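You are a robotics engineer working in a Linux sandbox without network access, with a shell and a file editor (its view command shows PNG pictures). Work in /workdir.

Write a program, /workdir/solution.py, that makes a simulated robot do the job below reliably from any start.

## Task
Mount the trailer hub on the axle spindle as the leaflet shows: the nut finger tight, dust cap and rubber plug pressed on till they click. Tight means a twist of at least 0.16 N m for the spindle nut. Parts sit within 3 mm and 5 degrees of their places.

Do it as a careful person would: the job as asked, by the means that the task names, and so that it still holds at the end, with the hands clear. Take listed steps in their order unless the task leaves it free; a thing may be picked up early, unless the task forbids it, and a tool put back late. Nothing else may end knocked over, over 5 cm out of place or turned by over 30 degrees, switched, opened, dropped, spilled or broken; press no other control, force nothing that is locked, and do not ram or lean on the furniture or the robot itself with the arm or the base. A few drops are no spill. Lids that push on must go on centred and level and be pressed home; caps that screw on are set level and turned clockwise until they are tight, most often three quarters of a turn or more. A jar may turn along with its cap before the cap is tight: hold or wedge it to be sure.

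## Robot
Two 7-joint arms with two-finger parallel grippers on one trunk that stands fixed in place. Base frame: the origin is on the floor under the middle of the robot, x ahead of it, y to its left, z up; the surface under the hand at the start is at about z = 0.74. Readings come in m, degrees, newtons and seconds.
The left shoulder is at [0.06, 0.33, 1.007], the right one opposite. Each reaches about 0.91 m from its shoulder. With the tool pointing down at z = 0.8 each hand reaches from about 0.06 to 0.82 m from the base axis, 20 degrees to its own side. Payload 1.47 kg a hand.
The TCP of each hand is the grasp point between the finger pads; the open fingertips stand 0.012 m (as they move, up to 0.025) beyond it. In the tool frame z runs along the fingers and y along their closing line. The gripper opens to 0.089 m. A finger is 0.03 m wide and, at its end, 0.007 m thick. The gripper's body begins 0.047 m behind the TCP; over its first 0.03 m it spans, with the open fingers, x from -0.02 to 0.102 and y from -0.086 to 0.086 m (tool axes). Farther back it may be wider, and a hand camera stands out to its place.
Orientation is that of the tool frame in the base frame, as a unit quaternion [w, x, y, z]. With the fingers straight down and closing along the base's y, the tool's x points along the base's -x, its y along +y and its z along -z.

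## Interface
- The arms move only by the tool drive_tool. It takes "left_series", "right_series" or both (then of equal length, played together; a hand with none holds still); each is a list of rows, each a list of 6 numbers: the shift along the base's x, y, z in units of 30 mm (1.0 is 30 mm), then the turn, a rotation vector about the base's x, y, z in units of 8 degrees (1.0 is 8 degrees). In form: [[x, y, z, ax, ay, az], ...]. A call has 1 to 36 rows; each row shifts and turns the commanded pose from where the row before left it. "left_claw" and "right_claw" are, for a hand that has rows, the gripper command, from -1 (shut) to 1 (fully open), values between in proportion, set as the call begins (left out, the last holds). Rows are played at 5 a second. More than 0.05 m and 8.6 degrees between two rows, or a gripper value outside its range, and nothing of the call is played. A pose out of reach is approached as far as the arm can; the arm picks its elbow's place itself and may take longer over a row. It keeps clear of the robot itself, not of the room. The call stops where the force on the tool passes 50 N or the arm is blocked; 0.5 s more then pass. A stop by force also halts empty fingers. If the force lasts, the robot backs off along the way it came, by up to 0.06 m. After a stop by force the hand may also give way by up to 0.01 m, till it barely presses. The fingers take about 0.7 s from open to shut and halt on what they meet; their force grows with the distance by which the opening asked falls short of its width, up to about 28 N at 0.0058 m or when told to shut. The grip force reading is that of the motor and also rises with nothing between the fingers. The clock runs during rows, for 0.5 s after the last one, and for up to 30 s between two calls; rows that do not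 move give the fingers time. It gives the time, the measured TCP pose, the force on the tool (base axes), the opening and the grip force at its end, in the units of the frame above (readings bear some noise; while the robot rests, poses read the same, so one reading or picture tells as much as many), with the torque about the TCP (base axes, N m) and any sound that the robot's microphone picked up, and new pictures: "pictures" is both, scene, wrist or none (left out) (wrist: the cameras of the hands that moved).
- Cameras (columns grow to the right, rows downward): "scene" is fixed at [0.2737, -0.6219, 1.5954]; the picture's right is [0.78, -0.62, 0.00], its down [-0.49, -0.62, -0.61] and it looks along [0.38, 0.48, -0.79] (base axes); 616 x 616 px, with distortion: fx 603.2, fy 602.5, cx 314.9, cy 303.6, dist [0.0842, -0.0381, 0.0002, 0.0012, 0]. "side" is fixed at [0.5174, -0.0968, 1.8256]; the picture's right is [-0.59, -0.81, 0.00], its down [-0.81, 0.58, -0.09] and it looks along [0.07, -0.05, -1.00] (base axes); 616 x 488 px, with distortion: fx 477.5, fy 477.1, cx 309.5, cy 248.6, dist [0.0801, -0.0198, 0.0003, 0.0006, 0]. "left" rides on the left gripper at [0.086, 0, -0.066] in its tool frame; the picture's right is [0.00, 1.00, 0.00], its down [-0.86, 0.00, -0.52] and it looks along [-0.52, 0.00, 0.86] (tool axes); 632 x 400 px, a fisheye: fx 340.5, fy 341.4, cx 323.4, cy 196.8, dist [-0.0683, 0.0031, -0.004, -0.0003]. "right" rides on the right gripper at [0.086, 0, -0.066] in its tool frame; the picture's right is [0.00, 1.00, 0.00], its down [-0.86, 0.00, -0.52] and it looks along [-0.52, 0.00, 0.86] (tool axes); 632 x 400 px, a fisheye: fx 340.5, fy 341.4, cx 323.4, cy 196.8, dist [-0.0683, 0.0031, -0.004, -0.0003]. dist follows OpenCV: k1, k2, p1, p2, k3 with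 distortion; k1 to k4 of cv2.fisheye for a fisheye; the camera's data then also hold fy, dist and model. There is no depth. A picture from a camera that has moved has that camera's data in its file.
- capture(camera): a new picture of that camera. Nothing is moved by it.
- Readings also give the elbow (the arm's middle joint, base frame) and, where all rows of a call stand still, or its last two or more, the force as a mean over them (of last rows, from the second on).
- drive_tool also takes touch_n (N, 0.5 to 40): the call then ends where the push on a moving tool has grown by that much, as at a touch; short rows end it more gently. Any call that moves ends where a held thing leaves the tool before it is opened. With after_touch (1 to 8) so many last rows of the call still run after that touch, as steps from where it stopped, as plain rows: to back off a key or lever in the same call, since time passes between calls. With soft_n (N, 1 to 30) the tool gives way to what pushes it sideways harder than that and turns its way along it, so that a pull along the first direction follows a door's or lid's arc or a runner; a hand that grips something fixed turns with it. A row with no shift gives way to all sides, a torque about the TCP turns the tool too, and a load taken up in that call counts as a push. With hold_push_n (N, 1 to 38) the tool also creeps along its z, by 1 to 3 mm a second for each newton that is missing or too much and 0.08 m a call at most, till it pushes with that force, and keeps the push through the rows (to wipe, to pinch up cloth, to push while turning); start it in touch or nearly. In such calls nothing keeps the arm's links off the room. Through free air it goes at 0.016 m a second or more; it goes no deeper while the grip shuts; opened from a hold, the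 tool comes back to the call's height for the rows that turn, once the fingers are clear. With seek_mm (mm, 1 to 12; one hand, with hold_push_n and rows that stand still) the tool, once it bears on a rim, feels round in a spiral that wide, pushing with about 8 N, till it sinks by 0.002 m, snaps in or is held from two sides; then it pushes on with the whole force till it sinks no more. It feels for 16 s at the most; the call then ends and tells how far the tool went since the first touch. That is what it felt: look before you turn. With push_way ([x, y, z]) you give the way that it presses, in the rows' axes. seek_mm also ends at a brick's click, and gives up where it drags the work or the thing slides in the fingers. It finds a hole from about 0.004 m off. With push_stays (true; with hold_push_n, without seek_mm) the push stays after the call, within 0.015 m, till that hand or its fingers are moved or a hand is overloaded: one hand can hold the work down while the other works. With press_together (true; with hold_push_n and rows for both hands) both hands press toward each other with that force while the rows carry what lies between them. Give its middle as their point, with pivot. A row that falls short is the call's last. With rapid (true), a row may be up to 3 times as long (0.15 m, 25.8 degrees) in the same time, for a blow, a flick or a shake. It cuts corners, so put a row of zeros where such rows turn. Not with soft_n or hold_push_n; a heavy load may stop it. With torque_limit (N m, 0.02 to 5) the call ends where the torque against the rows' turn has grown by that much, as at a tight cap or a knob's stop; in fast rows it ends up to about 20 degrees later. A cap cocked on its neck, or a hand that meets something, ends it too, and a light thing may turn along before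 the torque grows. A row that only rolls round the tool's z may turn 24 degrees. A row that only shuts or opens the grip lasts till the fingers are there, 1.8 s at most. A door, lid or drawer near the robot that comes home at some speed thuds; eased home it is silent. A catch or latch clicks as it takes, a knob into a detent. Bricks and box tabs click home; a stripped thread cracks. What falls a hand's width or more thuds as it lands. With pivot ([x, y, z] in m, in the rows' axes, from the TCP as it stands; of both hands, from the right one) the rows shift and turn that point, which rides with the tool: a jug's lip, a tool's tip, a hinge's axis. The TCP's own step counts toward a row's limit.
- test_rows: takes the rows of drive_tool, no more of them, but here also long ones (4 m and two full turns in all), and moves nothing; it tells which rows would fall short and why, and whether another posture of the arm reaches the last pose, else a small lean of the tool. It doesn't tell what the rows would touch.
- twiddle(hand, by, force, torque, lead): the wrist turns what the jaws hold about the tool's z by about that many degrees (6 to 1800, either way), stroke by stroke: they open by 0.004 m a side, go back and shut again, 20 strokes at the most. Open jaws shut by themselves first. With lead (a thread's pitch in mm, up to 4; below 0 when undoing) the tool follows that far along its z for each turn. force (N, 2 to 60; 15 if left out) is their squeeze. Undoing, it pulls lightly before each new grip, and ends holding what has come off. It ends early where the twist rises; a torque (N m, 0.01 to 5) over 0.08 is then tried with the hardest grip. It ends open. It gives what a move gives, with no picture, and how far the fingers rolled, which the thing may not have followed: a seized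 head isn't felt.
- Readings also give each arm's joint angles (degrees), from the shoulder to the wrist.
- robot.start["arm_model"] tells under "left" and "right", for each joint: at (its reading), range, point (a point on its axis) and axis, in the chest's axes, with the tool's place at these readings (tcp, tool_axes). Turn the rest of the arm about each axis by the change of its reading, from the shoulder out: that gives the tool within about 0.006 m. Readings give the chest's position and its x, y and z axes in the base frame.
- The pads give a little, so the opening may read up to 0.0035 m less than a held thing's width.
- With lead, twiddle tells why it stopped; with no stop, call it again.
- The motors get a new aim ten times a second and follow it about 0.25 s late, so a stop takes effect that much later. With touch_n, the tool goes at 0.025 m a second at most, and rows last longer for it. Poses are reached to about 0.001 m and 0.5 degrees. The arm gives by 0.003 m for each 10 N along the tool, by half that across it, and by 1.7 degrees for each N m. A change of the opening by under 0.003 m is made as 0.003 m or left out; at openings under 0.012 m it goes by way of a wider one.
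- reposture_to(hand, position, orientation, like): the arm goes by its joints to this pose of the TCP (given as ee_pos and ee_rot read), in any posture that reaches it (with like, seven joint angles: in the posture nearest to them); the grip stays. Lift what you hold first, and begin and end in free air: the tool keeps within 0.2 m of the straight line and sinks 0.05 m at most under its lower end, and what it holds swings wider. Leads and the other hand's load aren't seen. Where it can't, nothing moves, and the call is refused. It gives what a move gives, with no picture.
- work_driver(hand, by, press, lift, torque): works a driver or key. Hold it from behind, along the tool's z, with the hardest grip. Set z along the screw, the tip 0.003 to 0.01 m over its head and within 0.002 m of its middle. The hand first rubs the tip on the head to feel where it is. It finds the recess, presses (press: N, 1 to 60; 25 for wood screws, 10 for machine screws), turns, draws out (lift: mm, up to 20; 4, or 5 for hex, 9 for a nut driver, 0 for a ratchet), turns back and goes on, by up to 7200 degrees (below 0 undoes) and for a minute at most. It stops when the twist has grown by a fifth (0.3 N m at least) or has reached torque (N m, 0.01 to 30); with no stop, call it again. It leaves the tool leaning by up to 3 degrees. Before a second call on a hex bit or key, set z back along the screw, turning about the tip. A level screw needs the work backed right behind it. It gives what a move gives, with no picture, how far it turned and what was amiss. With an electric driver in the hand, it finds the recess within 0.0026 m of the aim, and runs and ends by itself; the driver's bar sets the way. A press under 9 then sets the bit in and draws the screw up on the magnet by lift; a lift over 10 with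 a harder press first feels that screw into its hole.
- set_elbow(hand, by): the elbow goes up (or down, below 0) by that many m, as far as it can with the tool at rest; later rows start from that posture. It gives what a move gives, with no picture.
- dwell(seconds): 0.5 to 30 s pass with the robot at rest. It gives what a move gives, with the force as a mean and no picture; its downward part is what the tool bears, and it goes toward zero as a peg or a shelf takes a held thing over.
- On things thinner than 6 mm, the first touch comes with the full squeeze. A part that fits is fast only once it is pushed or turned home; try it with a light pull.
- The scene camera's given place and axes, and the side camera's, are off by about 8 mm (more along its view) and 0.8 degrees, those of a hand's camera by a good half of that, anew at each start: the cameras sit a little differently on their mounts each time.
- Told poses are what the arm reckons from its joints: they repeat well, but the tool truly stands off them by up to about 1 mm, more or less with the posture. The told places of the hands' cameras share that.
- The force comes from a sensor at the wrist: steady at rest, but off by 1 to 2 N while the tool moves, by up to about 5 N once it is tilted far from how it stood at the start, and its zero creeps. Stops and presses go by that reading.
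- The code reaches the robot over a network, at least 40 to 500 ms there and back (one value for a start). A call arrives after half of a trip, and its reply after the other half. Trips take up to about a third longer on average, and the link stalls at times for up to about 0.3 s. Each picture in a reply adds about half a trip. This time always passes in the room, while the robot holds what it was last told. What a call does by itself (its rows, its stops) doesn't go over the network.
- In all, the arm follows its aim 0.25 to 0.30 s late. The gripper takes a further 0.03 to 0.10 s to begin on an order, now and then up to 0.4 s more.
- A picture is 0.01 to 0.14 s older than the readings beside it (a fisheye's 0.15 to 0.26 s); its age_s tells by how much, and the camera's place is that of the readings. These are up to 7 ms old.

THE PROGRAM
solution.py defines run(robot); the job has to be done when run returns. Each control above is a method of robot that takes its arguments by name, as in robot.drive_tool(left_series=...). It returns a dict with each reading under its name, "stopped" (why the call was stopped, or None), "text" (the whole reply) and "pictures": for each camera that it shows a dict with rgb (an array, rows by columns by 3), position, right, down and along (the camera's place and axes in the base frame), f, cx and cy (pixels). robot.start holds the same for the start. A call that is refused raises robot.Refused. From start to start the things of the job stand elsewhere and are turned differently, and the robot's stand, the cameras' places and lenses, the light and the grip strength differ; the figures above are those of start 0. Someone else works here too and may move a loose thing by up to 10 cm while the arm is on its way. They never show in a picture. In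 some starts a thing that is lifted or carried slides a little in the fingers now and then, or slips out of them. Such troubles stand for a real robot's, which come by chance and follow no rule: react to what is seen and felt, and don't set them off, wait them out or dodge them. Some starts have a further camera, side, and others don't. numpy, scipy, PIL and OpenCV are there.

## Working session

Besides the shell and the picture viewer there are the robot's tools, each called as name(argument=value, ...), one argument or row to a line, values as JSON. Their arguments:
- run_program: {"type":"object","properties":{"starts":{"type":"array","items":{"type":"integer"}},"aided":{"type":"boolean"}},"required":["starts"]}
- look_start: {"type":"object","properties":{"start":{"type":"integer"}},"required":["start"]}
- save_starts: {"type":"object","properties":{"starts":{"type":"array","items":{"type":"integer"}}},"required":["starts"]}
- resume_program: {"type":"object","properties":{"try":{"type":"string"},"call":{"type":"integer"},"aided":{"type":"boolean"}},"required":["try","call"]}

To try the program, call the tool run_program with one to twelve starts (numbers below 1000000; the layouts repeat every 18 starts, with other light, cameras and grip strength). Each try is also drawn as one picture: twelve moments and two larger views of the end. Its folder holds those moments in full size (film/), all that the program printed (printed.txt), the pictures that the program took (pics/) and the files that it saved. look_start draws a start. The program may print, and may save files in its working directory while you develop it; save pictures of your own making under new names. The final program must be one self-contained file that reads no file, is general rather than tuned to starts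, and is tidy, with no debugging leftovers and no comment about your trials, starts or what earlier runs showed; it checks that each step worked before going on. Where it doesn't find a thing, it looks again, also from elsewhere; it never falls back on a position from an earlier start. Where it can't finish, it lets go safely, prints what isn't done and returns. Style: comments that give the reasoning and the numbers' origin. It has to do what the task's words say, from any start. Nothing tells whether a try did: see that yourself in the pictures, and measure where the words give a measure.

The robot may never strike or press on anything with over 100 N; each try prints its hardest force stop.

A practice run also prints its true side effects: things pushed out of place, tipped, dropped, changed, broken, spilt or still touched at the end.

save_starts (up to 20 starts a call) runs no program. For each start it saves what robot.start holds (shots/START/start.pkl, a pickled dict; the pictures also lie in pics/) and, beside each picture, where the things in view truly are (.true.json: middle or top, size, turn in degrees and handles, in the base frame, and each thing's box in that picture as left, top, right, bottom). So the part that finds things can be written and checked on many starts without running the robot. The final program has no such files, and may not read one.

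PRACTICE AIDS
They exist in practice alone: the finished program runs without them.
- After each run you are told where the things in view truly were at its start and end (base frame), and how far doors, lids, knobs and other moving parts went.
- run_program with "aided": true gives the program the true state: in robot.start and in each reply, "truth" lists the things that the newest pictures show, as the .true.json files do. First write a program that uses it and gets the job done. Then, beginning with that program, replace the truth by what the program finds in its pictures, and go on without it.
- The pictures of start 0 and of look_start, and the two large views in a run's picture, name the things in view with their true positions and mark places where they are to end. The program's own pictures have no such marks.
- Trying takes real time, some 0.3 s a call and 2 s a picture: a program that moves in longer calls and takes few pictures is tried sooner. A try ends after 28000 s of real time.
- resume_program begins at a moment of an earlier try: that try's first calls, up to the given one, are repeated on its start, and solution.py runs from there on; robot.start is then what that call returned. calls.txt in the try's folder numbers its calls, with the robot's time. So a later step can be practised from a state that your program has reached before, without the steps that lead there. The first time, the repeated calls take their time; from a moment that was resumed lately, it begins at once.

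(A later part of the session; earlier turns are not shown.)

```bash
cd /workdir; cat src/a_head.py src/b_vision.py
```

```text
"""Mounts a trailer hub on its spindle, part by part as the leaflet shows.

Both hands' cameras sweep the table, calibrate themselves on its grain and find the spindle
and the parts by their round edges. Each part is looked at again just before it is taken, in
the fingers, and on the spindle. A part that was moved or has slipped is sought anew, and
drawn out of a corner or turned over if need be.

Lengths are in mm and angles in degrees, in the base frame unless said otherwise.
A pose of the tool is (x, y, z, yaw, pitch): yaw is the way the hand's camera faces and
pitch leans the fingers that way; at pitch 0 they point straight down.
"""
from copy import copy
from dataclasses import dataclass, replace
from functools import cache, partial
from itertools import chain, product
from typing import NamedTuple

import cv2
import numpy as np
from scipy.optimize import least_squares
from scipy.spatial.transform import Rotation

# Tints are log(red/green) and log(green/blue) less those of the table's wood in the
# same picture, which takes out the light's colour and the camera's cast.
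GREY, ORANGE, YELLOW, RED = (-0.16, -0.28), (0.35, 0.0), (0.01, 0.43), (0.44, -0.21)


class Edge(NamedTuple):
    """A round edge of a part. Black rubber shows only its outline: where its wall faces the
    camera, the edge is seen at the wall's foot, `wall` lower (below 0 for the wall of a bore)."""
    radius: float
    height: float
    wall: float = 0.0


@dataclass(frozen=True)
class Part:
    """A round part. The sizes are measured on the parts; heights count from its underside."""
    name: str
    height: float
    radius: float
    seat: float     # height of its underside above the table once it is mounted
    width: float    # the gripper's reading when it holds the part
    squeeze: float  # the opening asked for: the full force for steel, about 11 N for rubber
    bite: float     # height of the fingertips on the part
    edges: tuple    # by which it is seen from above
    band: float     # radius at which it is plain and has its tint, at the first edge's height
    tint: tuple = GREY

    def bold_edges(self):
        """The edges that are true circles: the nut's outline is a hexagon."""
        return self.edges[:1] if self is NUT else self.edges

    def rim(self):
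        """The heights between which it has its full radius."""
        return (34, 42) if self.name == HUB.name else (0, self.height)

    def solid(self):
        """Points 1.5 mm apart that fill it."""
        xy, z = cells((0, 0), int(self.radius / 0.75) + 1, 1.5).reshape(-1, 2), np.arange(0, self.height + 0.1, 1.5)
        outer = np.where((z >= self.rim()[0]) & (z <= self.rim()[1]), self.radius, BARREL_RADIUS)
        bore = 0 if self.name == PLUG.name else min(self.edges).radius
        spot, layer = np.nonzero((apart(xy, (0, 0))[:, None] < outer) & (apart(xy, (0, 0))[:, None] > bore))
        return at_height(xy[spot], z[layer])


SEAL = Part("grease seal", 8, 28, 45, 56, 28, 0, (Edge(22.0, 7.5), Edge(28.2, 7.5)), 25.3, ORANGE)
LARGE = Part("large bearing", 16, 27, 54, 52.6, 45, 1, (Edge(15.4, 16), Edge(22.6, 16)), 19)
HUB = Part("hub", 77, 64, 46, 54.5, 45, 45, (Edge(64, 40), Edge(22.8, 77)), 57)
SMALL = Part("small bearing", 15, 22.5, 108, 43.2, 36, 4, (Edge(10.5, 15), Edge(21.7, 15)), 16)
WASHER = Part("washer", 3, 19, 123, 38.2, 31, -5, (Edge(9.0, 3), Edge(19.0, 3)), 14)
NUT = Part("nut", 15, 15.6, 126.5, 27, 20, 4, (Edge(8.5, 15), Edge(14.3, 15)), 11.5)
RETAINER = Part("nut retainer", 11, 18.5, 132.5, 36.7, 31, 1, (Edge(9.1, 11), Edge(18.6, 11)), 14, YELLOW)
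CAP = Part("dust cap", 41, 28.5, 117, 56.5, 53, 18, (Edge(10.4, 41), Edge(26.7, 41)), 18)
PLUG = Part("rubber plug", 13, 16, 155, 31.3, 28, 2.5, (Edge(16, 11.5, 7.5),), 10)
PARTS = (SEAL, LARGE, HUB, SMALL, WASHER, NUT, RETAINER, CAP, PLUG)  # the leaflet's order

# A part that falls may land upside down. The seal, the washer and the nut are the same on both sides.
UPSIDE_DOWN = {
    LARGE: replace(LARGE, bite=4, edges=(Edge(15.4, 16), Edge(25, 16)), band=20),
    HUB: replace(HUB, width=67.5, squeeze=57, edges=(Edge(64, 42), Edge(18.5, 54))),
    SMALL: replace(SMALL, bite=1, edges=(Edge(10.5, 15), Edge(17.5, 15)), band=14),
    RETAINER: replace(RETAINER, edges=(Edge(9.3, 1), Edge(16, 11)), band=12.5, tint=(0.05, 0.5)),
    CAP: replace(CAP, edges=(Edge(28.3, 41), Edge(10.4, 1.5))),
    PLUG: replace(PLUG, edges=(Edge(16, 9.5, 7.5),)),
}

# Further sizes, measured on the things likewise; tops are heights above what each stands on.
PLUG_STEM_RADIUS = 10.2
SPINDLE_TOP, SPINDLE_TIP_RADIUS = 149.3, 8
PLATE_TOP, PLATE_HALF = 8, 70
REST_TOP, RIDGE_HALF = 21, (29, 7.5)  # the washer lies on the ridge of a wooden rest
REST_BASE, REST_HALF = 12, (35, 39.5)
FLANGE_TOP, BARREL_RADIUS = 45, 30
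STUD_TOP, STUD_CIRCLE = 65, 49  # the hub's four wheel studs
LEAFLET_HALF, LEAFLET_TOP, LEAFLET_LEAN = 205, 280, np.radians(29)

UP = np.array([0.0, 0.0, 1.0])
STEEP = 40  # a part that leans further is beyond the fingers' pitch, and has to be toppled first

# Where parts are sought: all of the table top that the two hands reach (middle, half sides).
AREA = (np.array([570.0, 0.0]), (380, 780))


class Trouble(Exception):
    """A step did not work."""


def heading(angle):
    """The unit vectors, in the table's plane, at these angles."""
    return np.stack([np.cos(np.radians(angle)), np.sin(np.radians(angle))], -1)


def at_height(xy, z):
    """Points with these x and y at a height."""
    xy = np.asarray(xy, float)[..., :2]
    return np.concatenate([xy, np.broadcast_to(z, xy.shape[:-1])[..., None]], -1)


def apart(a, b):
    """Distance in the table's plane."""
    return np.linalg.norm(np.asarray(a)[..., :2] - np.asarray(b)[..., :2], axis=-1)


def tilt(axis):
    """How far an axis leans from the upright."""
    return np.degrees(np.arccos(min(axis[2], 1)))


def downhill(axis):
    """The heading toward which an axis leans."""
    return np.degrees(np.arctan2(axis[1], axis[0]))


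def leaning(angle, toward):
    """The axis that leans by an angle toward a heading."""
    return at_height(np.sin(np.radians(angle)) * heading(toward), np.cos(np.radians(angle)))


def lean_of(axis):
    """The least turn that brings the upright onto an axis."""
    return Rotation.from_quat([*np.cross(UP, axis), 1 + axis[2]])


# ---------------------------------------------------------------- the hand's shape

def tool_axes(yaw, pitch):
    """The tool frame in the base frame."""
    return Rotation.from_euler("ZY", [yaw, 180 - pitch], degrees=True)


def fingertip(opening):
    """How far the tips stand beyond the TCP: 12 mm when open, more as their 55 mm links swing in."""
    return np.sqrt(55 ** 2 - (opening / 2 - 9) ** 2) - 30


def hand_blocks(opening):
    """Blocks of points (tool frame) that fill the hand; the first four are the fingers.

    The sizes are the task's where it gives them, and else as the cameras show the hand.
    """
    y, z = opening / 2, fingertip(opening)
    boxes = [((-15, 15), (y, y + 7), (z - 11, z)),           # fingertip
             ((-15, 15), (y, y + 14), (z - 50, z - 11)),     # finger
             ((-9, 9), (y, y + 28), (-45, z - 42)),          # link
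             ((-9, 9), (20, y + 45), (-70, -42)),            # knuckle
             ((-28, 28), (0, 52), (-77, -47)),               # palm
             ((-38, 38), (0, 52), (-120, -77)),              # body
             ((-60, -38), (0, 18), (-120, -82)),             # box at the back
             ((38, 110), (0, 14), (-100, -63)),              # camera on its bracket
             ((-48, 48), (0, 48), (-170, -120))]             # wrist
    blocks = []
    for box in boxes:
        step = 11 if blocks else 5.5  # the fingertips go closest to things
        sides = [np.linspace(low, high, int((high - low) / step) + 2) for low, high in box]
        points = np.stack(np.meshgrid(*sides), -1).reshape(-1, 3)
        blocks += [points, points * (1, -1, 1)]
    return blocks


# ---------------------------------------------------------------- seeing

class View:
    """One picture of a hand's fisheye camera."""

    def __init__(self, picture, mount):
        self.rgb = np.ascontiguousarray(picture["rgb"])
        self.focal = np.array([picture["f"], picture["fy"]])
        self.middle = np.array([picture["cx"], picture["cy"]])
        self.dist = np.array(picture["dist"], float)
        self.told_place = 1000 * np.array(picture["position"])
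        self.told_axes = Rotation.from_matrix([picture[k] for k in ("right", "down", "along")]).as_matrix()
        self.correct(mount)
        # Wood is the one large warm surface, and the yardstick for all colours. The bounds
        # on its tint are wide enough for any light.
        tone = np.log(self.rgb.astype(np.float32) + 8)
        warm = tints(tone)
        wood = (abs(warm[..., 0] - 0.2) < 0.18) & (abs(warm[..., 1] - 0.47) < 0.33) & (self.rgb[..., 1] > 50)
        self.tone = tone - np.median(tone[wood if wood.sum() > 2000 else tone[..., 0] > 0], 0)
        rows, columns = np.indices(wood.shape)  # the lens shows a disc of about 1 rad
        self.valid = (np.hypot(columns - self.middle[0], rows - self.middle[1]) < self.focal[0]).astype(np.float32)
        self.valid[:3] = self.valid[-3:] = self.valid[:, :3] = self.valid[:, -3:] = 0

    def correct(self, mount):
        """Apply how far the camera sits off its told place (shift and turn, in its own axes)."""
        self.place = self.told_place + mount[:3] @ self.told_axes
        self.axes = Rotation.from_rotvec(-mount[3:6], degrees=True).as_matrix() @ self.told_axes

    def squared(self, axis, pivot):
        """The view as it would be if all were turned about a pivot till that axis stood upright."""
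        view, turn = copy(self), lean_of(axis).as_matrix()
        view.place, view.axes = pivot + (self.place - pivot) @ turn, self.axes @ turn
        return view

    def hide(self, points):
        """Leave out the part of the picture that a body with these points covers."""
        outline = cv2.convexHull(self.project(points).astype(np.int32))
        cv2.fillPoly(self.valid, [outline], 0)
        cv2.polylines(self.valid, [outline], True, 0, 7)

    def project(self, points):
        """The pixels of points, by OpenCV's fisheye model."""
        q = (points - self.place) @ self.axes.T
        r = np.hypot(q[..., 0], q[..., 1]) + 1e-9
        t = np.minimum(np.arctan2(r, q[..., 2]), 1.4)  # the lens model folds back beyond 80 degrees
        bent = t * np.polyval(np.r_[self.dist[::-1], 1], t * t)
        return self.middle + self.focal * q[..., :2] * (bent / r)[..., None]

    def bearings(self, pixels):
        """The rays of pixels, in the camera's axes."""
        flat = ((pixels - self.middle) / self.focal).reshape(-1, 1, 2)
        return at_height(cv2.fisheye.undistortPoints(flat, np.eye(3), self.dist)[:, 0], 1.0)

    def on_plane(self, bearings, z):
        """Where rays meet a level plane."""
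        rays = bearings @ self.axes
        return self.place + rays * ((z - self.place[2]) / rays[:, 2:])

    def sample(self, image, points):
        return cv2.remap(image, self.project(points).astype(np.float32), None, cv2.INTER_CUBIC)


def tints(tone):
    return tone[..., :2] - tone[..., 1:]


def is_wood(tone, darkest=-0.7):
    """The grain and stains stay within 0.17 of the wood's tint, and over half of its brightness."""
    return (np.linalg.norm(tints(tone), axis=-1) < 0.17) & (tone.mean(-1) > darkest)


def cells(centre, counts, size):
    """The x, y of the cells of a map around a centre."""
    sides = [size * (np.arange(n) - (n - 1) / 2) for n in np.broadcast_to(counts, 2)]
    return np.asarray(centre)[:2] + np.stack(np.meshgrid(*sides), -1)


def contrast(values, inside, around):
    """For each cell of a map, the mean under one mask less that under another."""
    return cv2.filter2D(values, -1, inside / inside.sum() - around / around.sum(), borderType=cv2.BORDER_CONSTANT)


def calibrate(views, table):
    """How the camera truly sits on the hand, and the table's height, from the wood's grain.

    A speck of grain must fall on the same spot of the table in all views. These differ
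    in place, yaw and pitch, which fixes all six figures of the mount.
    """
    sift, specks = cv2.SIFT_create(1500, contrastThreshold=0.008), []
    for view in views:
        xy = cells(view.on_plane(np.array([[0, -0.1, 1]]), table)[0], 750, 0.8)
        plane = at_height(xy, table)
        wood = is_wood(view.sample(view.tone, plane)) & (view.sample(view.valid, plane) > 0.5)
        grey = cv2.cvtColor(view.sample(view.rgb, plane), cv2.COLOR_RGB2GRAY)
        found, looks = sift.detectAndCompute(grey, cv2.erode(wood.astype(np.uint8), np.ones((13, 13))))
        if len(found) > 10:
            specks.append((view, at_height(xy[0, 0] + 0.8 * cv2.KeyPoint_convert(found), table), looks))
    pairs = []
    for i, (one, here, looks) in enumerate(specks):
        for other, there, others in specks[:i]:
            a, b = np.array([(m.queryIdx, m.trainIdx) for m, n in cv2.BFMatcher().knnMatch(looks, others, k=2)
                             if m.distance < 0.75 * n.distance], int).reshape(-1, 2).T
            near = apart(here[a], there[b]) < 40  # further than an ill-seated camera could shift a speck
            if near.sum() > 5:
                pairs.append((one, other, one.bearings(one.project(here[a[near]])), other.project(there[b[near]])))
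    if len(pairs) < 2 * len(views):
        raise Trouble("too little of the table's grain is seen to calibrate a hand's camera")

    def misfit(guess):
        for view in views:
            view.correct(guess)
        return np.concatenate([(other.project(one.on_plane(rays, guess[6])) - pixels).ravel()
                               for one, other, rays, pixels in pairs])

    guess = np.r_[np.zeros(6), table]
    for loss, pixels in (("soft_l1", 2.0), ("cauchy", 0.6)):
        guess = least_squares(misfit, guess, loss=loss, f_scale=pixels, x_scale="jac", max_nfev=40).x
    if np.median(abs(misfit(guess))) > 1.5:
        raise Trouble("the views of a hand's camera do not agree")
    return guess[:6], guess[6]


class Plan:
    """Views blended into a map of one level plane. Only what lies at its height comes out sharp."""

    def __init__(self, views, centre, half, z, size=1.0, even=False):
        counts = np.ceil(np.broadcast_to(half, 2) / size / 4).astype(int)
        self.size, self.xy = size, cells(centre, 8 * counts, size)
        coarse = at_height(cells(centre, counts, 8 * size), z)
        tone, edge, total = 0, 0, 1e-12
        for view in views:
            # Near and steep views count most, unless all are to count evenly.
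            # Projection is smooth: every 8th cell is enough.
            distance = np.linalg.norm(coarse - view.place, axis=-1)
            merit = (max(view.place[2] - z, 0) ** 4 / distance ** 6) ** (0.15 if even else 1)
            pixels, merit = (cv2.resize(a.astype(np.float32), None, fx=8, fy=8) for a in (view.project(coarse), merit))
            weight = merit * cv2.remap(view.valid, pixels, None, cv2.INTER_NEAREST)
            seen = cv2.remap(view.tone, pixels, None, cv2.INTER_LINEAR)
            dx, dy = (cv2.Sobel(seen, -1, *way, scale=0.125 / size) for way in ((1, 0), (0, 1)))
            xx, yy, xy = (cv2.transform(a, np.ones((1, 3))) for a in (dx * dx, dy * dy, dx * dy))
            # Edges as doubled angles, so that dark-on-light equals light-on-dark; their
            # strength levels off at 8 % a mm, about twice that of the wood's grain.
            edge = edge + (xx - yy + 2j * xy) * (weight / (xx + yy + 0.08 ** 2))
            tone, total = tone + seen * weight[..., None], total + weight
        self.tone, self.seen = (tone / total[..., None]).astype(np.float32), total > 1e-9
        self.edge = (edge / total).astype(np.complex64)

    def ring(self, radius):
        """The weights of a ring of cells, and each cell's angle."""
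        offsets = cells((0, 0), 2 * int(radius / self.size) + 7, self.size)
        weights = np.exp(-0.5 * ((apart(offsets, (0, 0)) - radius) / (0.6 * self.size)) ** 2)
        return weights / weights.sum(), np.arctan2(offsets[..., 1], offsets[..., 0])

    def ring_mean(self, values, radius):
        return cv2.filter2D(values, -1, self.ring(radius)[0])

    def ring_edge(self, radius):
        """For each cell, how much of a circle round it is an edge (0 to 1)."""
        weights, angle = self.ring(radius)
        return (cv2.filter2D(self.edge.real.copy(), -1, weights * np.cos(2 * angle))
                + cv2.filter2D(self.edge.imag.copy(), -1, weights * np.sin(2 * angle)))

    def best(self, score):
        """The highest score and where it is."""
        cell = np.unravel_index(np.argmax(score), score.shape)
        return float(score[cell]), self.xy[cell]

    def at(self, values, xy):
        column, row = np.moveaxis(np.rint((xy - self.xy[0, 0]) / self.size).astype(int), -1, 0)
        return values[row.clip(0, len(values) - 1), column.clip(0, values.shape[1] - 1)]

    def near(self, values, xy):
        return values[apart(self.xy, xy) < 1.5].max()

    def sides(self, centre, yaws, distance, along):
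        """For each yaw, how much of a straight side is an edge; it faces that way, so far from the centre."""
        xy = centre[:2] + distance * heading(yaws)[..., None, :] + along[:, None] * heading(yaws + 90)[..., None, :]
        return (self.at(self.edge, xy).mean(-1) * np.exp(-2j * np.radians(yaws))).real


def likeness(part, plan_at):
    """For each cell, how well the part fits there: about 0.7 for the part itself.

    plan_at(height) gives the plan at that height on the part.
    """
    edges = [plan_at(edge.height).ring_edge(edge.radius) for edge in part.edges]
    plan, outermost = plan_at(part.edges[0].height), max(part.edges).radius
    tone = plan.ring_mean(plan.tone, part.band)
    mottle = np.sqrt(np.maximum(plan.ring_mean(plan.tone ** 2, part.band) - tone ** 2, 0).mean(-1))
    score = (np.min(edges, 0) + np.mean(edges, 0)) / 2 - 0.4 * mottle
    score -= 2 * np.maximum(np.linalg.norm(tints(tone) - part.tint, axis=-1) - 0.06, 0)
    if outermost - part.band > 4:  # a narrower ring is all edge in a blurred picture
        score -= np.maximum(plan.ring_edge(part.band), 0)
    if part.name == PLUG.name:  # it has few edges to tell it by, but it is black
        score -= np.maximum(tone.mean(-1) + 0.55, 0)
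    return np.where(plan.ring_mean(plan.seen.astype(np.float32), outermost) > 0.7, score, -1)


def polygon_yaw(views, centre, z, corners, across):
    """The way one side of a regular polygon faces."""
    yaws = np.arange(0, 360 / corners)
    half_side = across / 2 * np.tan(np.pi / corners)
    fit = Plan(views, centre, across, z, across / 80).sides(
        centre, yaws[:, None] + np.arange(0, 360, 360 / corners), across / 2, np.linspace(-0.9, 0.9, 25) * half_side)
    return np.degrees(np.angle(np.sum(fit.mean(1) * np.exp(1j * np.radians(yaws * corners))))) / corners


def yaw_of(part, views, place):
    """The way a flat of the nut faces, a stud of the hub stands, or the rest's ridge runs."""
    if part is NUT:
        return polygon_yaw(views, place, place[2] + part.height, 6, part.width)
    if part is HUB:  # bright studs on a dark flange
        plan, yaws = Plan(views, place, 64, place[2] + STUD_TOP - 3), np.arange(0, 360, 2)
        bright = plan.at(plan.tone.mean(-1), place[:2] + STUD_CIRCLE * heading(yaws))
        return np.degrees(np.angle(np.sum(bright * np.exp(4j * np.radians(yaws))))) / 4
    if part is WASHER:
        plan, yaws = Plan(views, place, 64, place[2] - REST_TOP + REST_BASE), np.arange(0, 180, 2)
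        along = np.linspace(-32, 32, 33)
        return float(yaws[np.argmax(sum(plan.sides(place, yaws + 90 * k, REST_HALF[k % 2], along) for k in range(4)))])
    return 0.0


@dataclass
class Fit:
    """Where a part's edges were found."""
    place: np.ndarray
    axis: np.ndarray
    share: float  # of the points on the edges, those that were seen where they belong


def trace(views, place, edges, axis=UP, sink=0.05, lean=0.05, blur=1.0, reach=6):
    """Refine a place and axis to a fraction of a pixel from the edges round them.

    They may be off by `reach` sideways, by about `sink` in height and `lean` degrees in
    tilt. Blur shifts an edge evenly all round, so the radii may be off by about `blur`.
    """
    views = [view.squared(axis, place) for view in views]
    plans = [Plan(views, place, max(edges).radius + reach + 3, place[2] + edge.height, 0.5) for edge in edges]
    score = sum(plan.ring_edge(edge.radius) for plan, edge in zip(plans, edges))
    start = plans[0].best(score - 9.0 * (apart(plans[0].xy, place) > reach))[1]
    guess = first = np.r_[start, place[2], 0, 0, [edge.radius for edge in edges]]
    doubt = np.r_[9, 9, sink, lean, lean, [blur] * len(edges)]
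    spokes, offsets = heading(np.arange(0, 360, 6)), np.arange(-2.4, 2.5, 0.1)

    def frame(x):
        return Rotation.from_rotvec([x[3], x[4], 0], degrees=True).as_matrix()

    def misfit(x):
        gaps = []
        for view, rays, heights, k in marks:
            eye, rays = (view.place - x[:3]) @ frame(x), rays @ view.axes @ frame(x)
            gaps.append(apart(eye + rays * ((heights - eye[2]) / rays[:, 2])[:, None], (0, 0)) - x[5 + k])
        return np.concatenate([0.5 * (x - first) / doubt, *gaps])

    for _ in range(3):
        marks = []
        for view in views:
            for k, edge in enumerate(edges):
                facing = edge.wall * (spokes @ (view.place - guess[:3])[:2] - edge.radius) > 0
                heights = edge.height - abs(edge.wall) * facing
                band = at_height((guess[5 + k] + offsets)[:, None, None] * spokes, heights)
                points = guess[:3] + band @ frame(guess).T
                strip = cv2.GaussianBlur(view.sample(view.rgb.astype(np.float32), points), (1, 0), 0.1, sigmaY=2.5)
                slope = np.linalg.norm(np.gradient(strip, 0.1, axis=0), axis=-1)
                step = np.argmax(slope * np.cos(offsets / 2.2)[:, None], 0), np.arange(len(spokes))
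                sure = (slope[step] > 6) & (abs(offsets[step[0]]) < 2) & (view.sample(view.valid, points)[step] > 0.5)
                if sure.any():
                    marks.append((view, view.bearings(view.project(points[step][sure])), heights[sure], k))
        fit = least_squares(misfit, guess, loss=lambda z: robust(z, len(first)), f_scale=0.25)
        guess = fit.x
    share = np.sum(abs(fit.fun[len(first):]) < 0.5) / (len(views) * len(edges) * len(spokes))
    return Fit(place + lean_of(axis).apply(guess[:3] - place), lean_of(axis).apply(frame(guess)[:, 2]), share)


def robust(squares, plain):
    """Cauchy's loss with its derivatives, but plain squares for the first few residuals."""
    loss = np.array([np.log1p(squares), 1 / (1 + squares), -1 / (1 + squares) ** 2])
    loss[:, :plain] = squares[:plain], np.ones(plain), np.zeros(plain)
    return loss


def pose_on_spindle(part, views, foot):
    """How like the part is what sits in its place on the spindle, or up to 12 mm higher, and its fit."""
    found = []
    for z in part.seat + np.arange(0, 13, 4):
        edges = part.edges[part is NUT:]  # the spindle fills the nut's bore
        fit = trace(views, foot + z * UP, edges, sink=2, lean=3, blur=0.3, reach=4)
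        plan_at = cache(lambda height: Plan(views, fit.place, part.radius + 8, fit.place[2] + height))
        found.append((plan_at(0).near(likeness(part, plan_at), fit.place), fit))
    return max(found, key=lambda entry: entry[0] + entry[1].share)


def pose_of(part, views, spot):
    """How a fallen part lies near a spot on what bears it: its shape that way up and its fit, or None.

    Either side may be up, and it may lean any way; each such pose is tried, 12 degrees and 4 mm apart.
    """
    shapes, found = {part, UPSIDE_DOWN.get(part, part)}, {}
    for angle, count in ((0, 1), (12, 6), (24, 11), (36, 15), (48, 18)):
        for axis in (leaning(angle, toward) for toward in np.arange(count) * 360 / count):
            # Where its underside would be if its middle were over the spot and its lower edge on the ground.
            raised = min(part.radius, BARREL_RADIUS) * np.hypot(*axis[:2])
            base = at_height(spot - part.height / 2 * axis, spot[2] + raised)
            squared = [view.squared(axis, base) for view in views]
            plan_at = cache(lambda height: Plan(squared, base, part.radius + 26, base[2] + height, even=True))
            for shape, z in product(shapes, range(0, 21, 4)):
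                score, plan = likeness(shape, lambda height: plan_at(z + height)), plan_at(z + shape.edges[0].height)
                score, xy = plan.best(score - 9.0 * (apart(plan.xy, base) > 22))
                if score > found.get((shape, angle), [0.25])[0]:  # what is not this part scores 0.2 at most
                    found[shape, angle] = score, base + lean_of(axis).apply(at_height(xy, base[2] + z) - base), axis
    fits = [(shape, trace(views, place, shape.bold_edges(), axis, sink=2, lean=6, blur=0.3, reach=2), score)
            for (shape, _), (score, place, axis) in found.items()]
    note("pose", part.name, spot, [(s is part, round(c, 2), f.place, round(tilt(f.axis)), round(float(f.share), 2)) for s, f, c in sorted(fits, key=lambda f: -f[1].share - f[2])[:3]])
    if max([fit.share for _, fit, _ in fits], default=0) < 0.4:
        return None
    shape, fit, _ = max(fits, key=lambda entry: entry[1].share + entry[2])
    if part is PLUG:  # its outline is the same either way up, but the stem shows
        plan = Plan([view.squared(fit.axis, fit.place) for view in views], fit.place, 16,
                    fit.place[2] + shape.edges[0].height + 3.5, 0.5)
        stem = plan.near(plan.ring_edge(PLUG_STEM_RADIUS), fit.place)
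        note("stem", stem)
        true = UPSIDE_DOWN[part] if stem > 0.2 else part  # about 0.4 with the stem up, and under 0.1 without
        fit.place, shape = fit.place + (shape.edges[0].height - true.edges[0].height) * fit.axis, true
    return shape, fit
```

```bash
cd /workdir; cat src/c_arm.py src/d_bench.py
```

```text
# ---------------------------------------------------------------- moving

class Arm:
    """One arm with its gripper and camera. Every move starts from the measured pose."""

    FULL_OPENING = 88.9
    WRIST_REACH = 644  # shoulder to wrist is 649 mm with the elbow straight
    TURNS = (40, 320)  # yaw from the arm's own bearing that the last joint's 175 degrees allow

    def __init__(self, robot, name):
        self.robot, self.name, self.side = robot, name, 1 if name == "left" else -1
        start = robot.start
        first_joint = start["arm_model"][name]["point"][0] @ np.array(start["chest axes"])
        self.shoulder = 1000 * (start["chest position"] + first_joint)
        self.mount = np.zeros(6)
        self.spindle = None  # the spindle's foot in this arm's own reckoning, if it reaches there
        self.clicked = False  # whether a snap has been heard since the last part was finished
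        self.read(start)

    def read(self, reply):
        """Take over the readings of a reply."""
        place = 1000 * np.array(reply[self.name + "_ee_pos"])
        self.axes = Rotation.from_quat(np.roll(reply[self.name + "_ee_rot"], -1))
        _, across, along = self.axes.as_matrix().T
        # Yaws a full turn apart are not the same to the last joint, so its angle picks the one.
        self.joints = reply[self.name + "_joint angles"]
        about = self.yaw_for(place, 180 + self.joints[6])
        yaw = about + (np.degrees(np.arctan2(-across[0], across[1])) - about + 180) % 360 - 180
        self.pose = np.r_[place, yaw, np.degrees(np.arctan2(along[:2] @ heading(yaw), -along[2]))]
        self.opening = 1000 * reply[self.name + "_grip_width"]
        self.grip_force = reply[self.name + "_grasp_force"]
        self.force = np.array(reply[self.name + "_contact_force"])
        self.clicked |= "snap" in (reply.get("heard") or "")

    def point(self, offset):
        """Where a point of the tool frame is now."""
        return self.pose[:3] + self.axes.apply(offset)

    def offset_of(self, point):
        return self.axes.inv().apply(point - self.pose[:3])

    def yaw_for(self, place, turn):
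        """The yaw that is `turn` from the arm's bearing to a place; at 180 the last joint is centred."""
        x, y = place[:2] - self.shoulder[:2]
        return np.degrees(np.arctan2(y, x)) + self.side * turn

    def turn_for(self, place, yaw):
        return (self.side * (yaw - self.yaw_for(place, 0))) % 360

    def spare_reach(self, pose):
        """The wrist lies 247 mm behind the TCP and 76 mm to the shoulder's side of the tool."""
        along = tool_axes(*pose[3:]).apply((0, 0, 1))
        back = self.shoulder - (pose[:3] - 247 * along)
        sideways = back - (back @ along) * along
        return self.WRIST_REACH - np.linalg.norm(back - 76 * sideways / np.linalg.norm(sideways))

    def within_reach(self, pose):
        """The pose, drawn toward the shoulder as far as need be."""
        pose = np.array(pose, float)
        while self.spare_reach(pose) < 0:
            pose[:2] -= 3 * heading(self.yaw_for(pose, 0))
        return pose

    def call(self, control, **arguments):
        """Use one of the robot's controls; returns why it was stopped, if it was."""
        try:
            reply = getattr(self.robot, control)(**arguments)
        except self.robot.Refused as refusal:
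            raise Trouble(f"the {self.name} arm refuses: {refusal}") from refusal
        self.read(reply)
        if "left the tool" in (reply["stopped"] or ""):
            raise Trouble(f"a part slipped out of the {self.name} hand")
        return reply["stopped"]

    def play(self, rows, opening=None, **options):
        """Play rows of (shift, rotation vector). Only a stop that the options ask for is no trouble."""
        arguments = {self.name + "_series": (np.array(rows, float) / (30, 30, 30, 8, 8, 8)).tolist()}
        if opening is not None:
            arguments[self.name + "_claw"] = 2 * min(opening / self.FULL_OPENING, 1) - 1
        stop = self.call("drive_tool", **arguments, **options)
        if stop and not options:
            raise Trouble(f"the {self.name} arm was {stop}")
        return stop

    def move(self, goal, opening=None, slower=1):
        """Go in a straight line through free air. A slower move also starts and stops softly."""
        goal = np.array(goal, float)
        for _ in range(6 * slower):
            gap = goal - self.pose
            # Rows of 40 mm and 7.5 degrees keep under the robot's limits of 50 and 8.6.
            needed = int(max(slower * np.linalg.norm(gap[:3]) / 40, min(slower, 2) * np.hypot(*gap[3:]) / 7.5)) + slower
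            count = min(needed, 34)  # a call has 36 rows at the most
            shares = np.linspace(0, 1, count + 1)
            path = self.pose + np.outer(np.sin(shares * np.pi / 2) ** 2 if slower > 1 else shares, gap * count / needed)
            for k in range(1, count):  # a turn on the way may swing the wrist out of reach
                path[k] = self.within_reach(path[k])
            axes = [self.axes] + [tool_axes(*pose[3:]) for pose in path[1:]]
            turns = [(b * a.inv()).as_rotvec(degrees=True) for a, b in zip(axes, axes[1:])]
            self.play(np.r_[np.c_[np.diff(path[:, :3], axis=0), turns], np.zeros((2, 6))], opening)
            if np.abs(goal - self.pose).max() < 2:
                return
        raise Trouble(f"the {self.name} arm does not get to where it should")

    def twist(self):
        """How far the first joint has drifted from facing the hand."""
        return abs(self.joints[0] + self.side * self.yaw_for(self.pose, 0))

    def untwist(self, joints):
        """Take the posture nearest to these angles, with the tool where it is."""
        self.call("reposture_to", hand=self.name, position=(self.pose[:3] / 1000).tolist(),
                  orientation=np.roll(self.axes.as_quat(), 1).tolist(), like=list(joints))

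    def glide(self, place, axes):
        """Go slowly to any place and axes, by the shortest turn."""
        way = np.r_[place - self.pose[:3], (axes * self.axes.inv()).as_rotvec(degrees=True)]
        self.play([way / 28] * 28 + [np.zeros(6)] * 2)
        if np.linalg.norm(place - self.pose[:3]) > 8:
            raise Trouble(f"the {self.name} arm does not get to where it should")

    def settle(self, goal, offset=(0, 0, 0)):
        """Bring a point of the tool down onto a place, to within some tenths of a mm.

        The joints move in steps, which scatter the tool by about 0.3 mm. So the aim
        is put right by the mean of four readings on the way.
        """
        for k, z in enumerate(np.linspace(self.point(offset)[2], goal[2], 5)[1:], 1):
            shift = (at_height(goal, z) - self.point(offset)) / (k, k, 1)
            count = int(np.linalg.norm(shift) / 15) + 1
            self.play([np.r_[shift / count, 0, 0, 0]] * count)

    def rise(self, z):
        """Go straight up to at least this height."""
        if self.pose[2] < z - 2:
            self.move(self.within_reach(np.r_[self.pose[:2], z, self.pose[3:]]), slower=2)

    def lower(self, depth, slow=0, touch=5):
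        """Go straight down so far, or to a touch; says whether something was touched.

        The last `slow` mm go at 1 mm a row: at 3, the stiff fingertips would knock with 50 N.
        """
        for way, stride in ((depth - slow, 3), (min(depth, slow), 1)):
            count = min(int(way / stride) + 1, 36)
            if way > 0 and self.play([[0, 0, -way / count, 0, 0, 0]] * count, touch_n=touch):
                return True
        return False

    def grip(self, opening):
        self.play(np.zeros((2, 6)), opening)

    def holds(self):
        """Empty fingers read up to 2 N, and the gentlest grip here 10."""
        return self.grip_force > 4

    def look(self):
        """A view of the hand's camera, less its own fingers."""
        view = View(self.robot.capture(camera=self.name)["pictures"][self.name], self.mount)
        for block in hand_blocks(self.opening)[:6]:
            view.hide(self.point(block))
        return view


@dataclass
class Hold:
    """How a part sits in a hand, or is to."""
    arm: Arm
    part: Part
    shape: Part         # the part as it is seen and gripped: itself, or upside down
    offset: np.ndarray  # the middle of its underside, in the tool frame
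    pitch: float        # the tool's pitch at which the part is level
    bite: float         # height of the fingertips on the part
    room: float = 18    # the fingers come down this much wider than the part
    yaw: float = 0.0    # the tool's yaw less the part's
    neat: bool = True   # fit for mounting; any other hold only serves to bring the part into the open

    def place(self):
        return self.arm.point(self.offset)

    def move(self, goal):
        """The hub's 17 N are close to what a weak grip bears, so it must not be jolted at all."""
        self.arm.move(goal, slower=4 if self.part is HUB else 2)

    def gape(self):
        return self.shape.width + self.room

    def pose_for(self, place, yaw, axis=UP):
        """The pose that has the part at a place, as near to that axis as the tool's pitch can bring it."""
        pitch = self.pitch - np.degrees(np.arctan2(axis[:2] @ heading(yaw), axis[2]))
        return np.r_[place - tool_axes(yaw, pitch).apply(self.offset), yaw, pitch]

    def over(self, pose, z):
        """The pose above another at which the part and the fingertips are no lower than z."""
        under = tool_axes(*pose[3:]).apply(self.offset)[2] + min(self.bite, 0)
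        return np.r_[pose[:2], z - under + self.shape.radius * abs(np.sin(np.radians(pose[4] - self.pitch))), pose[3:]]

    def body(self):
        """Points (tool frame) that fill the hand and outline the part."""
        rim = self.shape.radius * heading(np.arange(0, 360, 15))
        return np.concatenate([*hand_blocks(self.shape.width),
                               self.offset + tool_axes(0, self.pitch).inv().apply(at_height(rim, 0))])

    def check(self):
        """Make sure that the part is between the fingers."""
        if not self.arm.holds():
            raise Trouble(f"the {self.part.name} is not in the hand")

    def measure(self):
        """See where the part is in the fingers now."""
        self.check()
        if self.part is SEAL:  # squeezed, it is no longer round; its bore is wide enough to do without
            return
        arm, place, view = self.arm, self.place(), self.arm.look()
        # One view can hardly tell lower from nearer. The grip is good to 2 mm, so more than that is a slide down.
        slides = [0] + [slide for slide in (4, 6, 8, 10, 12) if slide < self.part.height - self.bite]
        fit = max((trace([view], place - slide * UP, self.shape.bold_edges(), blur=0.5, reach=2.5) for slide in slides),
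                  key=lambda fit: fit.share - apart(fit.place, place) / 20)
        note("held", self.part.name, arm.opening, arm.grip_force, arm.offset_of(fit.place) - self.offset, fit.share, "err", _err(self.part, fit.place, arm))
        if fit.share < 0.25:
            raise Trouble(f"the {self.part.name} does not sit well in the hand")
        self.offset = arm.offset_of(fit.place)


# ---------------------------------------------------------------- what stands where

@dataclass
class Lying:
    """How a loose part lies."""
    place: np.ndarray  # the middle of its underside
    yaw: float         # see yaw_of
    shape: Part        # the part itself, or upside down
    axis: np.ndarray   # UP itself if it lies flat

    def point(self, xy, height):
        """Where a point is that would be there, seen from the underside's middle, if the part lay flat."""
        return self.place + lean_of(self.axis).apply(at_height(xy, height))

    def drum(self, xy, height, radius):
        """The block round a disc of the part."""
        middle = self.point(xy, height)
        return block(middle, middle[2] + radius * np.hypot(*self.axis[:2]), radius)

    def outline(self):
        """Blocks round the part; a hub's studs come first."""
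        if self.shape.name != HUB.name:
            return [self.drum((0, 0), height, self.shape.radius) for height in (0, self.shape.height)]
        studs = STUD_CIRCLE * heading(self.yaw + np.arange(0, 360, 90))
        return [*(self.drum(xy, STUD_TOP, 6.5) for xy in studs),
                self.drum((0, 0), FLANGE_TOP, HUB.radius), self.drum((0, 0), HUB.height, BARREL_RADIUS)]

    def top(self):
        return max(top for _, _, top, *_ in self.outline())


def block(xy, top, radius=0, half=(0, 0), yaw=0):
    """Something that stands on the table: a cylinder, or a box with these half sides."""
    return (*xy[:2], top, radius, *half, yaw)


def beside(points, blocks):
    """How far each point lies outside each block, seen from above."""
    to = points[:, None, :2] - blocks[:, :2]
    along, across = (abs((to * heading(blocks[:, 6] + 90 * k)).sum(-1)) - blocks[:, 4 + k] for k in (0, 1))
    return np.hypot(np.maximum(along, 0), np.maximum(across, 0)) - blocks[:, 3]


class Bench:
    """The table, the spindle and the leaflet, and the parts that still lie loose."""

    SURE = 0.42  # a part scores 0.5 to 0.85 as itself; anything else stays under 0.33

    def __init__(self, views, table):
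        self.table, self.loose, self.mounted, self.rest = table, {}, [], None
        self.felt = []  # things that were met but not seen
        self.handled = set()  # once lifted, a part may fall and land any way up
        self.find_spindle(views)
        self.find_leaflet(views)
        plan = Plan(views, *AREA, table, 4.0)
        wood = cv2.erode((is_wood(plan.tone) & plan.seen).astype(np.uint8), np.ones((9, 9)), borderValue=0)
        self.top = cv2.convexHull(plan.xy[wood > 0].astype(np.float32))
        self.update_all(views)

    def find_spindle(self, views):
        """By the red plate, then its dark middle, then the tip's round edge."""
        plan = Plan(views, *AREA, self.table + PLATE_TOP, 2.0)
        off_red = np.linalg.norm(tints(plan.tone) - RED, axis=-1)
        score, plate = plan.best(-(plan.ring_mean(off_red, 45) + plan.ring_mean(off_red, 62)) / 2)
        if score < -0.25:
            raise Trouble("the spindle's red plate is not to be seen")
        plan = Plan(views, plate, 60, self.table + PLATE_TOP)  # the spindle's foot is the plate's dark middle
        dark = np.linalg.norm(tints(plan.tone) - RED, axis=-1) > 0.25
        plate = plan.best(plan.ring_mean(dark.astype(np.float32), 20) - 1.0 * (apart(plan.xy, plate) > 15))[1]
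        plan = Plan(views, plate, 24, self.table + SPINDLE_TOP, 0.5)
        near = apart(plan.xy, plate) < 10
        self.spindle = at_height(plan.best(plan.ring_edge(SPINDLE_TIP_RADIUS) - 1.0 * ~near)[1], self.table)
        self.plate_yaw = polygon_yaw(views, self.spindle, self.table + PLATE_TOP, 4, 2 * PLATE_HALF)

    def find_leaflet(self, views):
        """The leaflet's lower edge: a line of its width with paper behind, and wood before and beside."""
        plan = Plan(views, *AREA, self.table, 4.0)
        paper = (~is_wood(plan.tone) & plan.seen).astype(np.float32)
        fits = []
        for yaw in range(-45, 46, 2):
            xy = cells((0, 0), 125, 4.0)
            behind, aside = xy @ heading(yaw), abs(xy @ heading(yaw + 90))
            inside = (abs(behind - 12) < 12) & (aside < LEAFLET_HALF)
            around = (abs(behind) < 24) & (aside < LEAFLET_HALF + 40) & ~inside
            score = contrast(paper, inside, around)
            fits.append((*plan.best(score - 1.0 * (plan.xy[..., 0] < self.spindle[0])), yaw))
        self.leaflet = max(fits, key=lambda fit: fit[0])[1:]

    def hide_stack(self, views):
        """Leave the spindle out of the views: it is tall, and hides other ground in each."""
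        for view, (x, y, top, radius, *_) in product(views, self.stack()):
            rim = np.array([x, y]) + radius * heading(np.arange(0, 360, 20))
            view.hide(np.r_[at_height(rim, top), at_height(rim, max(top - 60, self.table))])

    def bare(self, view, points, darkest=-0.7):
        """Where a view shows the wood or the plate. Steel mirrors the wood's tint, but darker."""
        tone = view.sample(view.tone, points)
        red = (np.linalg.norm(tints(tone) - RED, axis=-1) < 0.17) & (apart(points, self.spindle) < 1.5 * PLATE_HALF)
        return red | is_wood(tone, darkest)

    def clutter(self, views):
        """A map of where something lies on the table or the plate: 3 views in 4 see neither wood nor red there."""
        self.hide_stack(views)
        xy, odd, seen = cells(*AREA, 2.0), 0, 0
        for view in views:
            plane = at_height(xy, self.table + 6)
            counts = (view.sample(view.valid, plane) > 0.5) & (apart(xy, view.place) < 450)
            for share in (0.15, 0.3, 0.5, 0.7):  # the leaflet may stand in the line of sight
                sight = plane[counts] + share * (view.place - plane[counts])
                counts[counts] = sight[:, 2] > self.leaflet_height(sight[:, :2], margin=10)
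            odd, seen = odd + (counts & ~self.bare(view, plane)), seen + counts
        top = cv2.fillPoly(np.zeros(odd.shape), [np.rint((self.top - xy[0, 0]) / 2).astype(np.int32)], 1)
        return xy, (odd > 0.75 * seen) & (top > 0) & (self.leaflet_height(xy, margin=10) == self.table)

    def unclaimed(self, xy):
        """Which of these spots are clear of all that is known to stand on the table or the plate."""
        return beside(xy, np.array(self.stack()[:1] + self.bolts() + self.outlines())).min(1) > 3

    def strays(self, views, part):
        """Spots where something lies that is not accounted for, with the share of the part's disc that it fills."""
        xy, odd = self.clutter(views)
        odd = cv2.morphologyEx(odd.astype(np.uint8), cv2.MORPH_OPEN, np.ones((2, 2))) > 0  # the plate's outline
        odd[odd] = self.unclaimed(xy[odd])
        if HUB in self.mounted:  # under its flange the plate is too dark to tell
            odd &= apart(xy, self.spindle) > HUB.radius + 2
        disc = apart(cells((0, 0), 2 * int(part.radius / 2) + 3, 2.0), (0, 0)) < part.radius + 2
        filled = cv2.filter2D(odd.astype(np.float32), -1, disc / disc.sum())
        while filled.max() > 0.015:  # half of what a thin ring on its edge fills
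            # Of the discs that it fills about as well, the middle one is centred on it.
            peak = xy[np.unravel_index(filled.argmax(), filled.shape)]
            near = apart(xy, peak) < 2 * part.radius
            note("stray", peak, filled.max())
            yield at_height(xy[near & (filled > 0.9 * filled.max())].mean(0), self.table), filled.max()
            filled[near] = 0

    def silhouette(self, part, views, spot):
        """Roughly how a fallen part lies near a spot, even if it stands on its edge.

        Each pose is tried by the ground that it would cover in each view: there must be no
        wood or red in that, and nothing else round it.
        """
        xy, body, fits = cells(spot, 2 * int(part.radius + 20) + 1, 2.0), part.solid(), []
        plane = at_height(xy, self.table)
        # Its shadow is to count as ground, however dark.
        grounds = [(0.5 - self.bare(view, plane, -np.inf)) * (view.sample(view.valid, plane) > 0.5) for view in views]
        allowed = apart(xy, spot) < part.radius + 20
        allowed[allowed] = self.unclaimed(xy[allowed])
        for angle, toward, floor in product(range(0, 91, 15), range(0, 360, 12), (0, PLATE_TOP)):
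            axis, score = leaning(angle, toward), 0
            points = lean_of(axis).apply(body - part.height / 2 * UP)
            middle = at_height(spot, self.table + floor - points[:, 2].min())
            for view, ground in zip(views, grounds):
                rays, cover = middle + points - view.place, np.zeros_like(ground)
                cast = view.place + rays * ((self.table - view.place[2]) / rays[:, 2:])
                cover[tuple(np.rint((cast[:, 1::-1] - xy[0, 0, ::-1]) / 2).astype(int).clip(0, len(xy) - 1).T)] = 1
                score += contrast(ground, cover, cv2.dilate(cover, np.ones((7, 7))) - cover)
            cell = np.unravel_index(np.argmax(score * allowed), score.shape)
            # The ground that it covers shifts a little further than the part itself.
            middle[:2] += (xy[cell] - spot[:2]) * (view.place[2] - middle[2]) / (view.place[2] - self.table)
            fits.append(Fit(middle - part.height / 2 * axis, axis, score[cell] / len(views)))
        fit = max(fits, key=lambda fit: fit.share)
        note("silhouette", part.name, fit.place + part.height / 2 * fit.axis, fit.axis, tilt(fit.axis), float(fit.share), "flat", float(max(f.share for f in fits[:180])))
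        return fit

    def locate(self, part, views, spot):
        """Find how a fallen part lies on the table or the plate near a spot; says whether it is there."""
        self.hide_stack(views)
        rough = self.silhouette(part, views, spot)
        there = rough.share > 0.42  # a part scores 0.45 to 0.9, stains and shadows under 0.4
        if there:
            spot = at_height(rough.place + part.height / 2 * rough.axis, self.table)
        pose = pose_of(part, views, spot)
        if there and tilt(rough.axis) > STEEP and (pose is None or pose[1].share < 0.6):
            pose = part, rough
        return self.record(part, views, pose)

    def locate_on_hub(self, part, views):
        """The same on the mounted hub's flange, where its barrel hides each spot from most views, or on the cap."""
        spots = list(self.spindle + at_height(52 * heading(np.arange(0, 360, 45)), HUB.seat + FLANGE_TOP))
        spots += [self.spindle + (0, 0, CAP.seat + CAP.height)] * (CAP in self.mounted)
        poses = (pose_of(part, sorted(views, key=lambda view: apart(view.place, spot))[:2], spot) for spot in spots)
        best = max(filter(None, poses), key=lambda pose: pose[1].share, default=None)
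        if not best or best[1].share < 0.6 or best[0] is part and apart(best[1].place, self.spindle) < 4:
            return False  # not there, or in its place already
        return self.record(part, views, best)

    def update_all(self, views):
        """The same as update, wherever the views show something lying."""
        xy, odd = self.clutter(views)
        xy = xy[cv2.erode(odd.astype(np.uint8), np.ones((3, 3))) > 0]
        if len(xy):
            self.update(views, (xy.max(0) + xy.min(0)) / 2, np.ptp(xy, axis=0) / 2 + 40)

    def update(self, views, centre, half):
        """Look around a centre for the parts that lie flat; returns those that were seen.

        A part that has been handled is only sought where it was left.
        """
        self.hide_stack(views)
        plan_at = cache(lambda z: Plan(views, centre, half, z))
        plan, finds = plan_at(self.table + SEAL.edges[0].height), []
        for part in PARTS[len(self.mounted):]:
            known = self.loose.get(part)
            if known and not plan.at(np.pad(plan.seen[25:-25, 25:-25], 25), known.place[:2]):
                continue  # where it lay is not in view, so there is no ground to think it elsewhere
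            if part not in self.handled:
                poses = [(part, self.table + z, True) for z in ((0, REST_TOP) if part is WASHER else (0,))]
            elif known and known.axis is UP:
                poses = [(known.shape, known.place[2], self.lies_at(part, plan.xy))]
            else:
                continue
            for shape, z, where in poses:
                score = np.where(where, likeness(shape, lambda height: plan_at(z + height)), -1)
                # One ring can pass for another, so the best fit claims its ground first. The hub, whose bore
                # looks like several parts, comes before all, and then the parts that lie where they lay.
                rank = 2 * (part is HUB) + self.lies_at(part, plan.xy)
                finds.append((part, shape, z, score + rank * (score > self.SURE)))
        seen, taken = [], self.leaflet_height(plan.xy) > self.table
        for part, lying in self.loose.items():
            taken |= (lying.axis is not UP) & (apart(plan.xy, lying.place) < part.radius + 10)
        while finds:
            peaks = [plan.best(np.where(taken, -1, score)) for *_, score in finds]
            (score, xy), (part, shape, z, _) = max(zip(peaks, finds), key=lambda entry: entry[0][0])
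            if score < self.SURE:
                break
            place = at_height(xy, z)
            note("seen", part.name, shape is part, place, score) if not self.lies_at(part, xy) else 0
            self.loose[part] = Lying(place, yaw_of(part, views, place), shape, UP)
            if z == self.table + REST_TOP:
                self.rest = self.loose[part]
            seen.append(part)
            taken |= apart(plan.xy, place) < part.radius + 10
            finds = [find for find in finds if find[0] is not part]
        return seen

    def record(self, part, views, pose):
        """Note how a fallen part lies, if it was found. With nothing near to lean on, it does not lean."""
        if pose:
            shape, fit = pose
            gap = beside(fit.place[None], self.obstacles(part)).min() - part.radius
            flat = tilt(fit.axis) < 6 and fit.place[2] < self.table + 2.5 or gap > 3 and tilt(fit.axis) < 20
            place, axis = (at_height(fit.place, self.table), UP) if flat else (fit.place, fit.axis)
            yaw = yaw_of(part, [view.squared(axis, place) for view in views], place)
            self.loose[part] = Lying(place, yaw, shape, axis)
            self.handled.add(part)
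        return bool(pose)

    def inside(self, place):
        """How far a place is from the table's edge."""
        return cv2.pointPolygonTest(self.top, tuple(place[:2]), True)

    def lies_at(self, part, xy):
        return part in self.loose and apart(self.loose[part].place, xy) < 8

    def leaflet_height(self, xy, margin=0):
        """The height of the leaflet over a spot; it leans back from its lower edge."""
        edge, yaw = self.leaflet
        behind, aside = (xy - edge) @ heading(yaw) + margin, abs((xy - edge) @ heading(yaw + 90))
        return self.table + np.clip(behind / np.tan(LEAFLET_LEAN), 0, LEAFLET_TOP) * (aside < LEAFLET_HALF + 20)

    def stack(self, mounted=None):
        """The spindle with what is on it."""
        sizes = [(45, 23), (95, 16), (SPINDLE_TOP, 11)]  # top and radius of each of its steps
        for part in self.mounted if mounted is None else mounted:
            sizes += [(part.seat + FLANGE_TOP, 64), (part.seat + STUD_TOP, 57), (part.seat + part.height, 29)] \
                if part is HUB else [(part.seat + part.height, part.radius)]
        return [block(self.spindle, self.table + top, radius) for top, radius in sizes]

    def bolts(self):
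        """The bolt heads in the plate's corners."""
        corners = self.spindle[:2] + 79 * heading(self.plate_yaw + np.arange(45, 360, 90))
        return [block(xy, self.table + 14, 8) for xy in corners]

    def outlines(self, but=None):
        return [drum for part, lying in self.loose.items() if part is not but for drum in lying.outline()]

    def obstacles(self, but=None, mounted=None):
        """All that stands on the table, except the part that is to be taken."""
        blocks = self.stack(mounted) + self.bolts() + self.felt
        blocks += [block(self.spindle, self.table + PLATE_TOP, 0, (PLATE_HALF, PLATE_HALF), self.plate_yaw)]
        blocks += self.outlines(but) + (self.loose[HUB].outline()[:4] if but is HUB and HUB in self.loose else [])
        if self.rest and self.rest is not self.loose.get(but):
            blocks += [block(self.rest.place, self.table + top, 1, half, self.rest.yaw)
                       for top, half in ((REST_BASE, REST_HALF), (REST_TOP, RIDGE_HALF))]
        return np.array(blocks)

    def clearance(self, points, blocks):
        """The least gap between points and what stands on the table; the way up from them is as free.

        Heights are better known than outlines, so a gap above a thing counts 2.5 mm more.
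        """
        low = points[points[:, 2] < blocks[:, 2].max(initial=0) + 20]
        gap = np.maximum(beside(low, blocks), low[:, 2:] - blocks[:, 2] + 2.5).min(initial=20)
        leaflet = self.leaflet_height(points[:, :2], margin=8)
        return np.min(np.sin(LEAFLET_LEAN) * (points[:, 2] - leaflet)[leaflet > self.table], initial=gap)

    def high(self):
        """The height at which whatever moves over the table clears all on it."""
        return max(top for _, _, top, *_ in self.stack()) + 15

    def low(self):
        """The height that clears the loose things, wherever someone may have pushed them."""
        return max([self.table + REST_TOP] + [lying.top() for lying in self.loose.values()]) + 15
```

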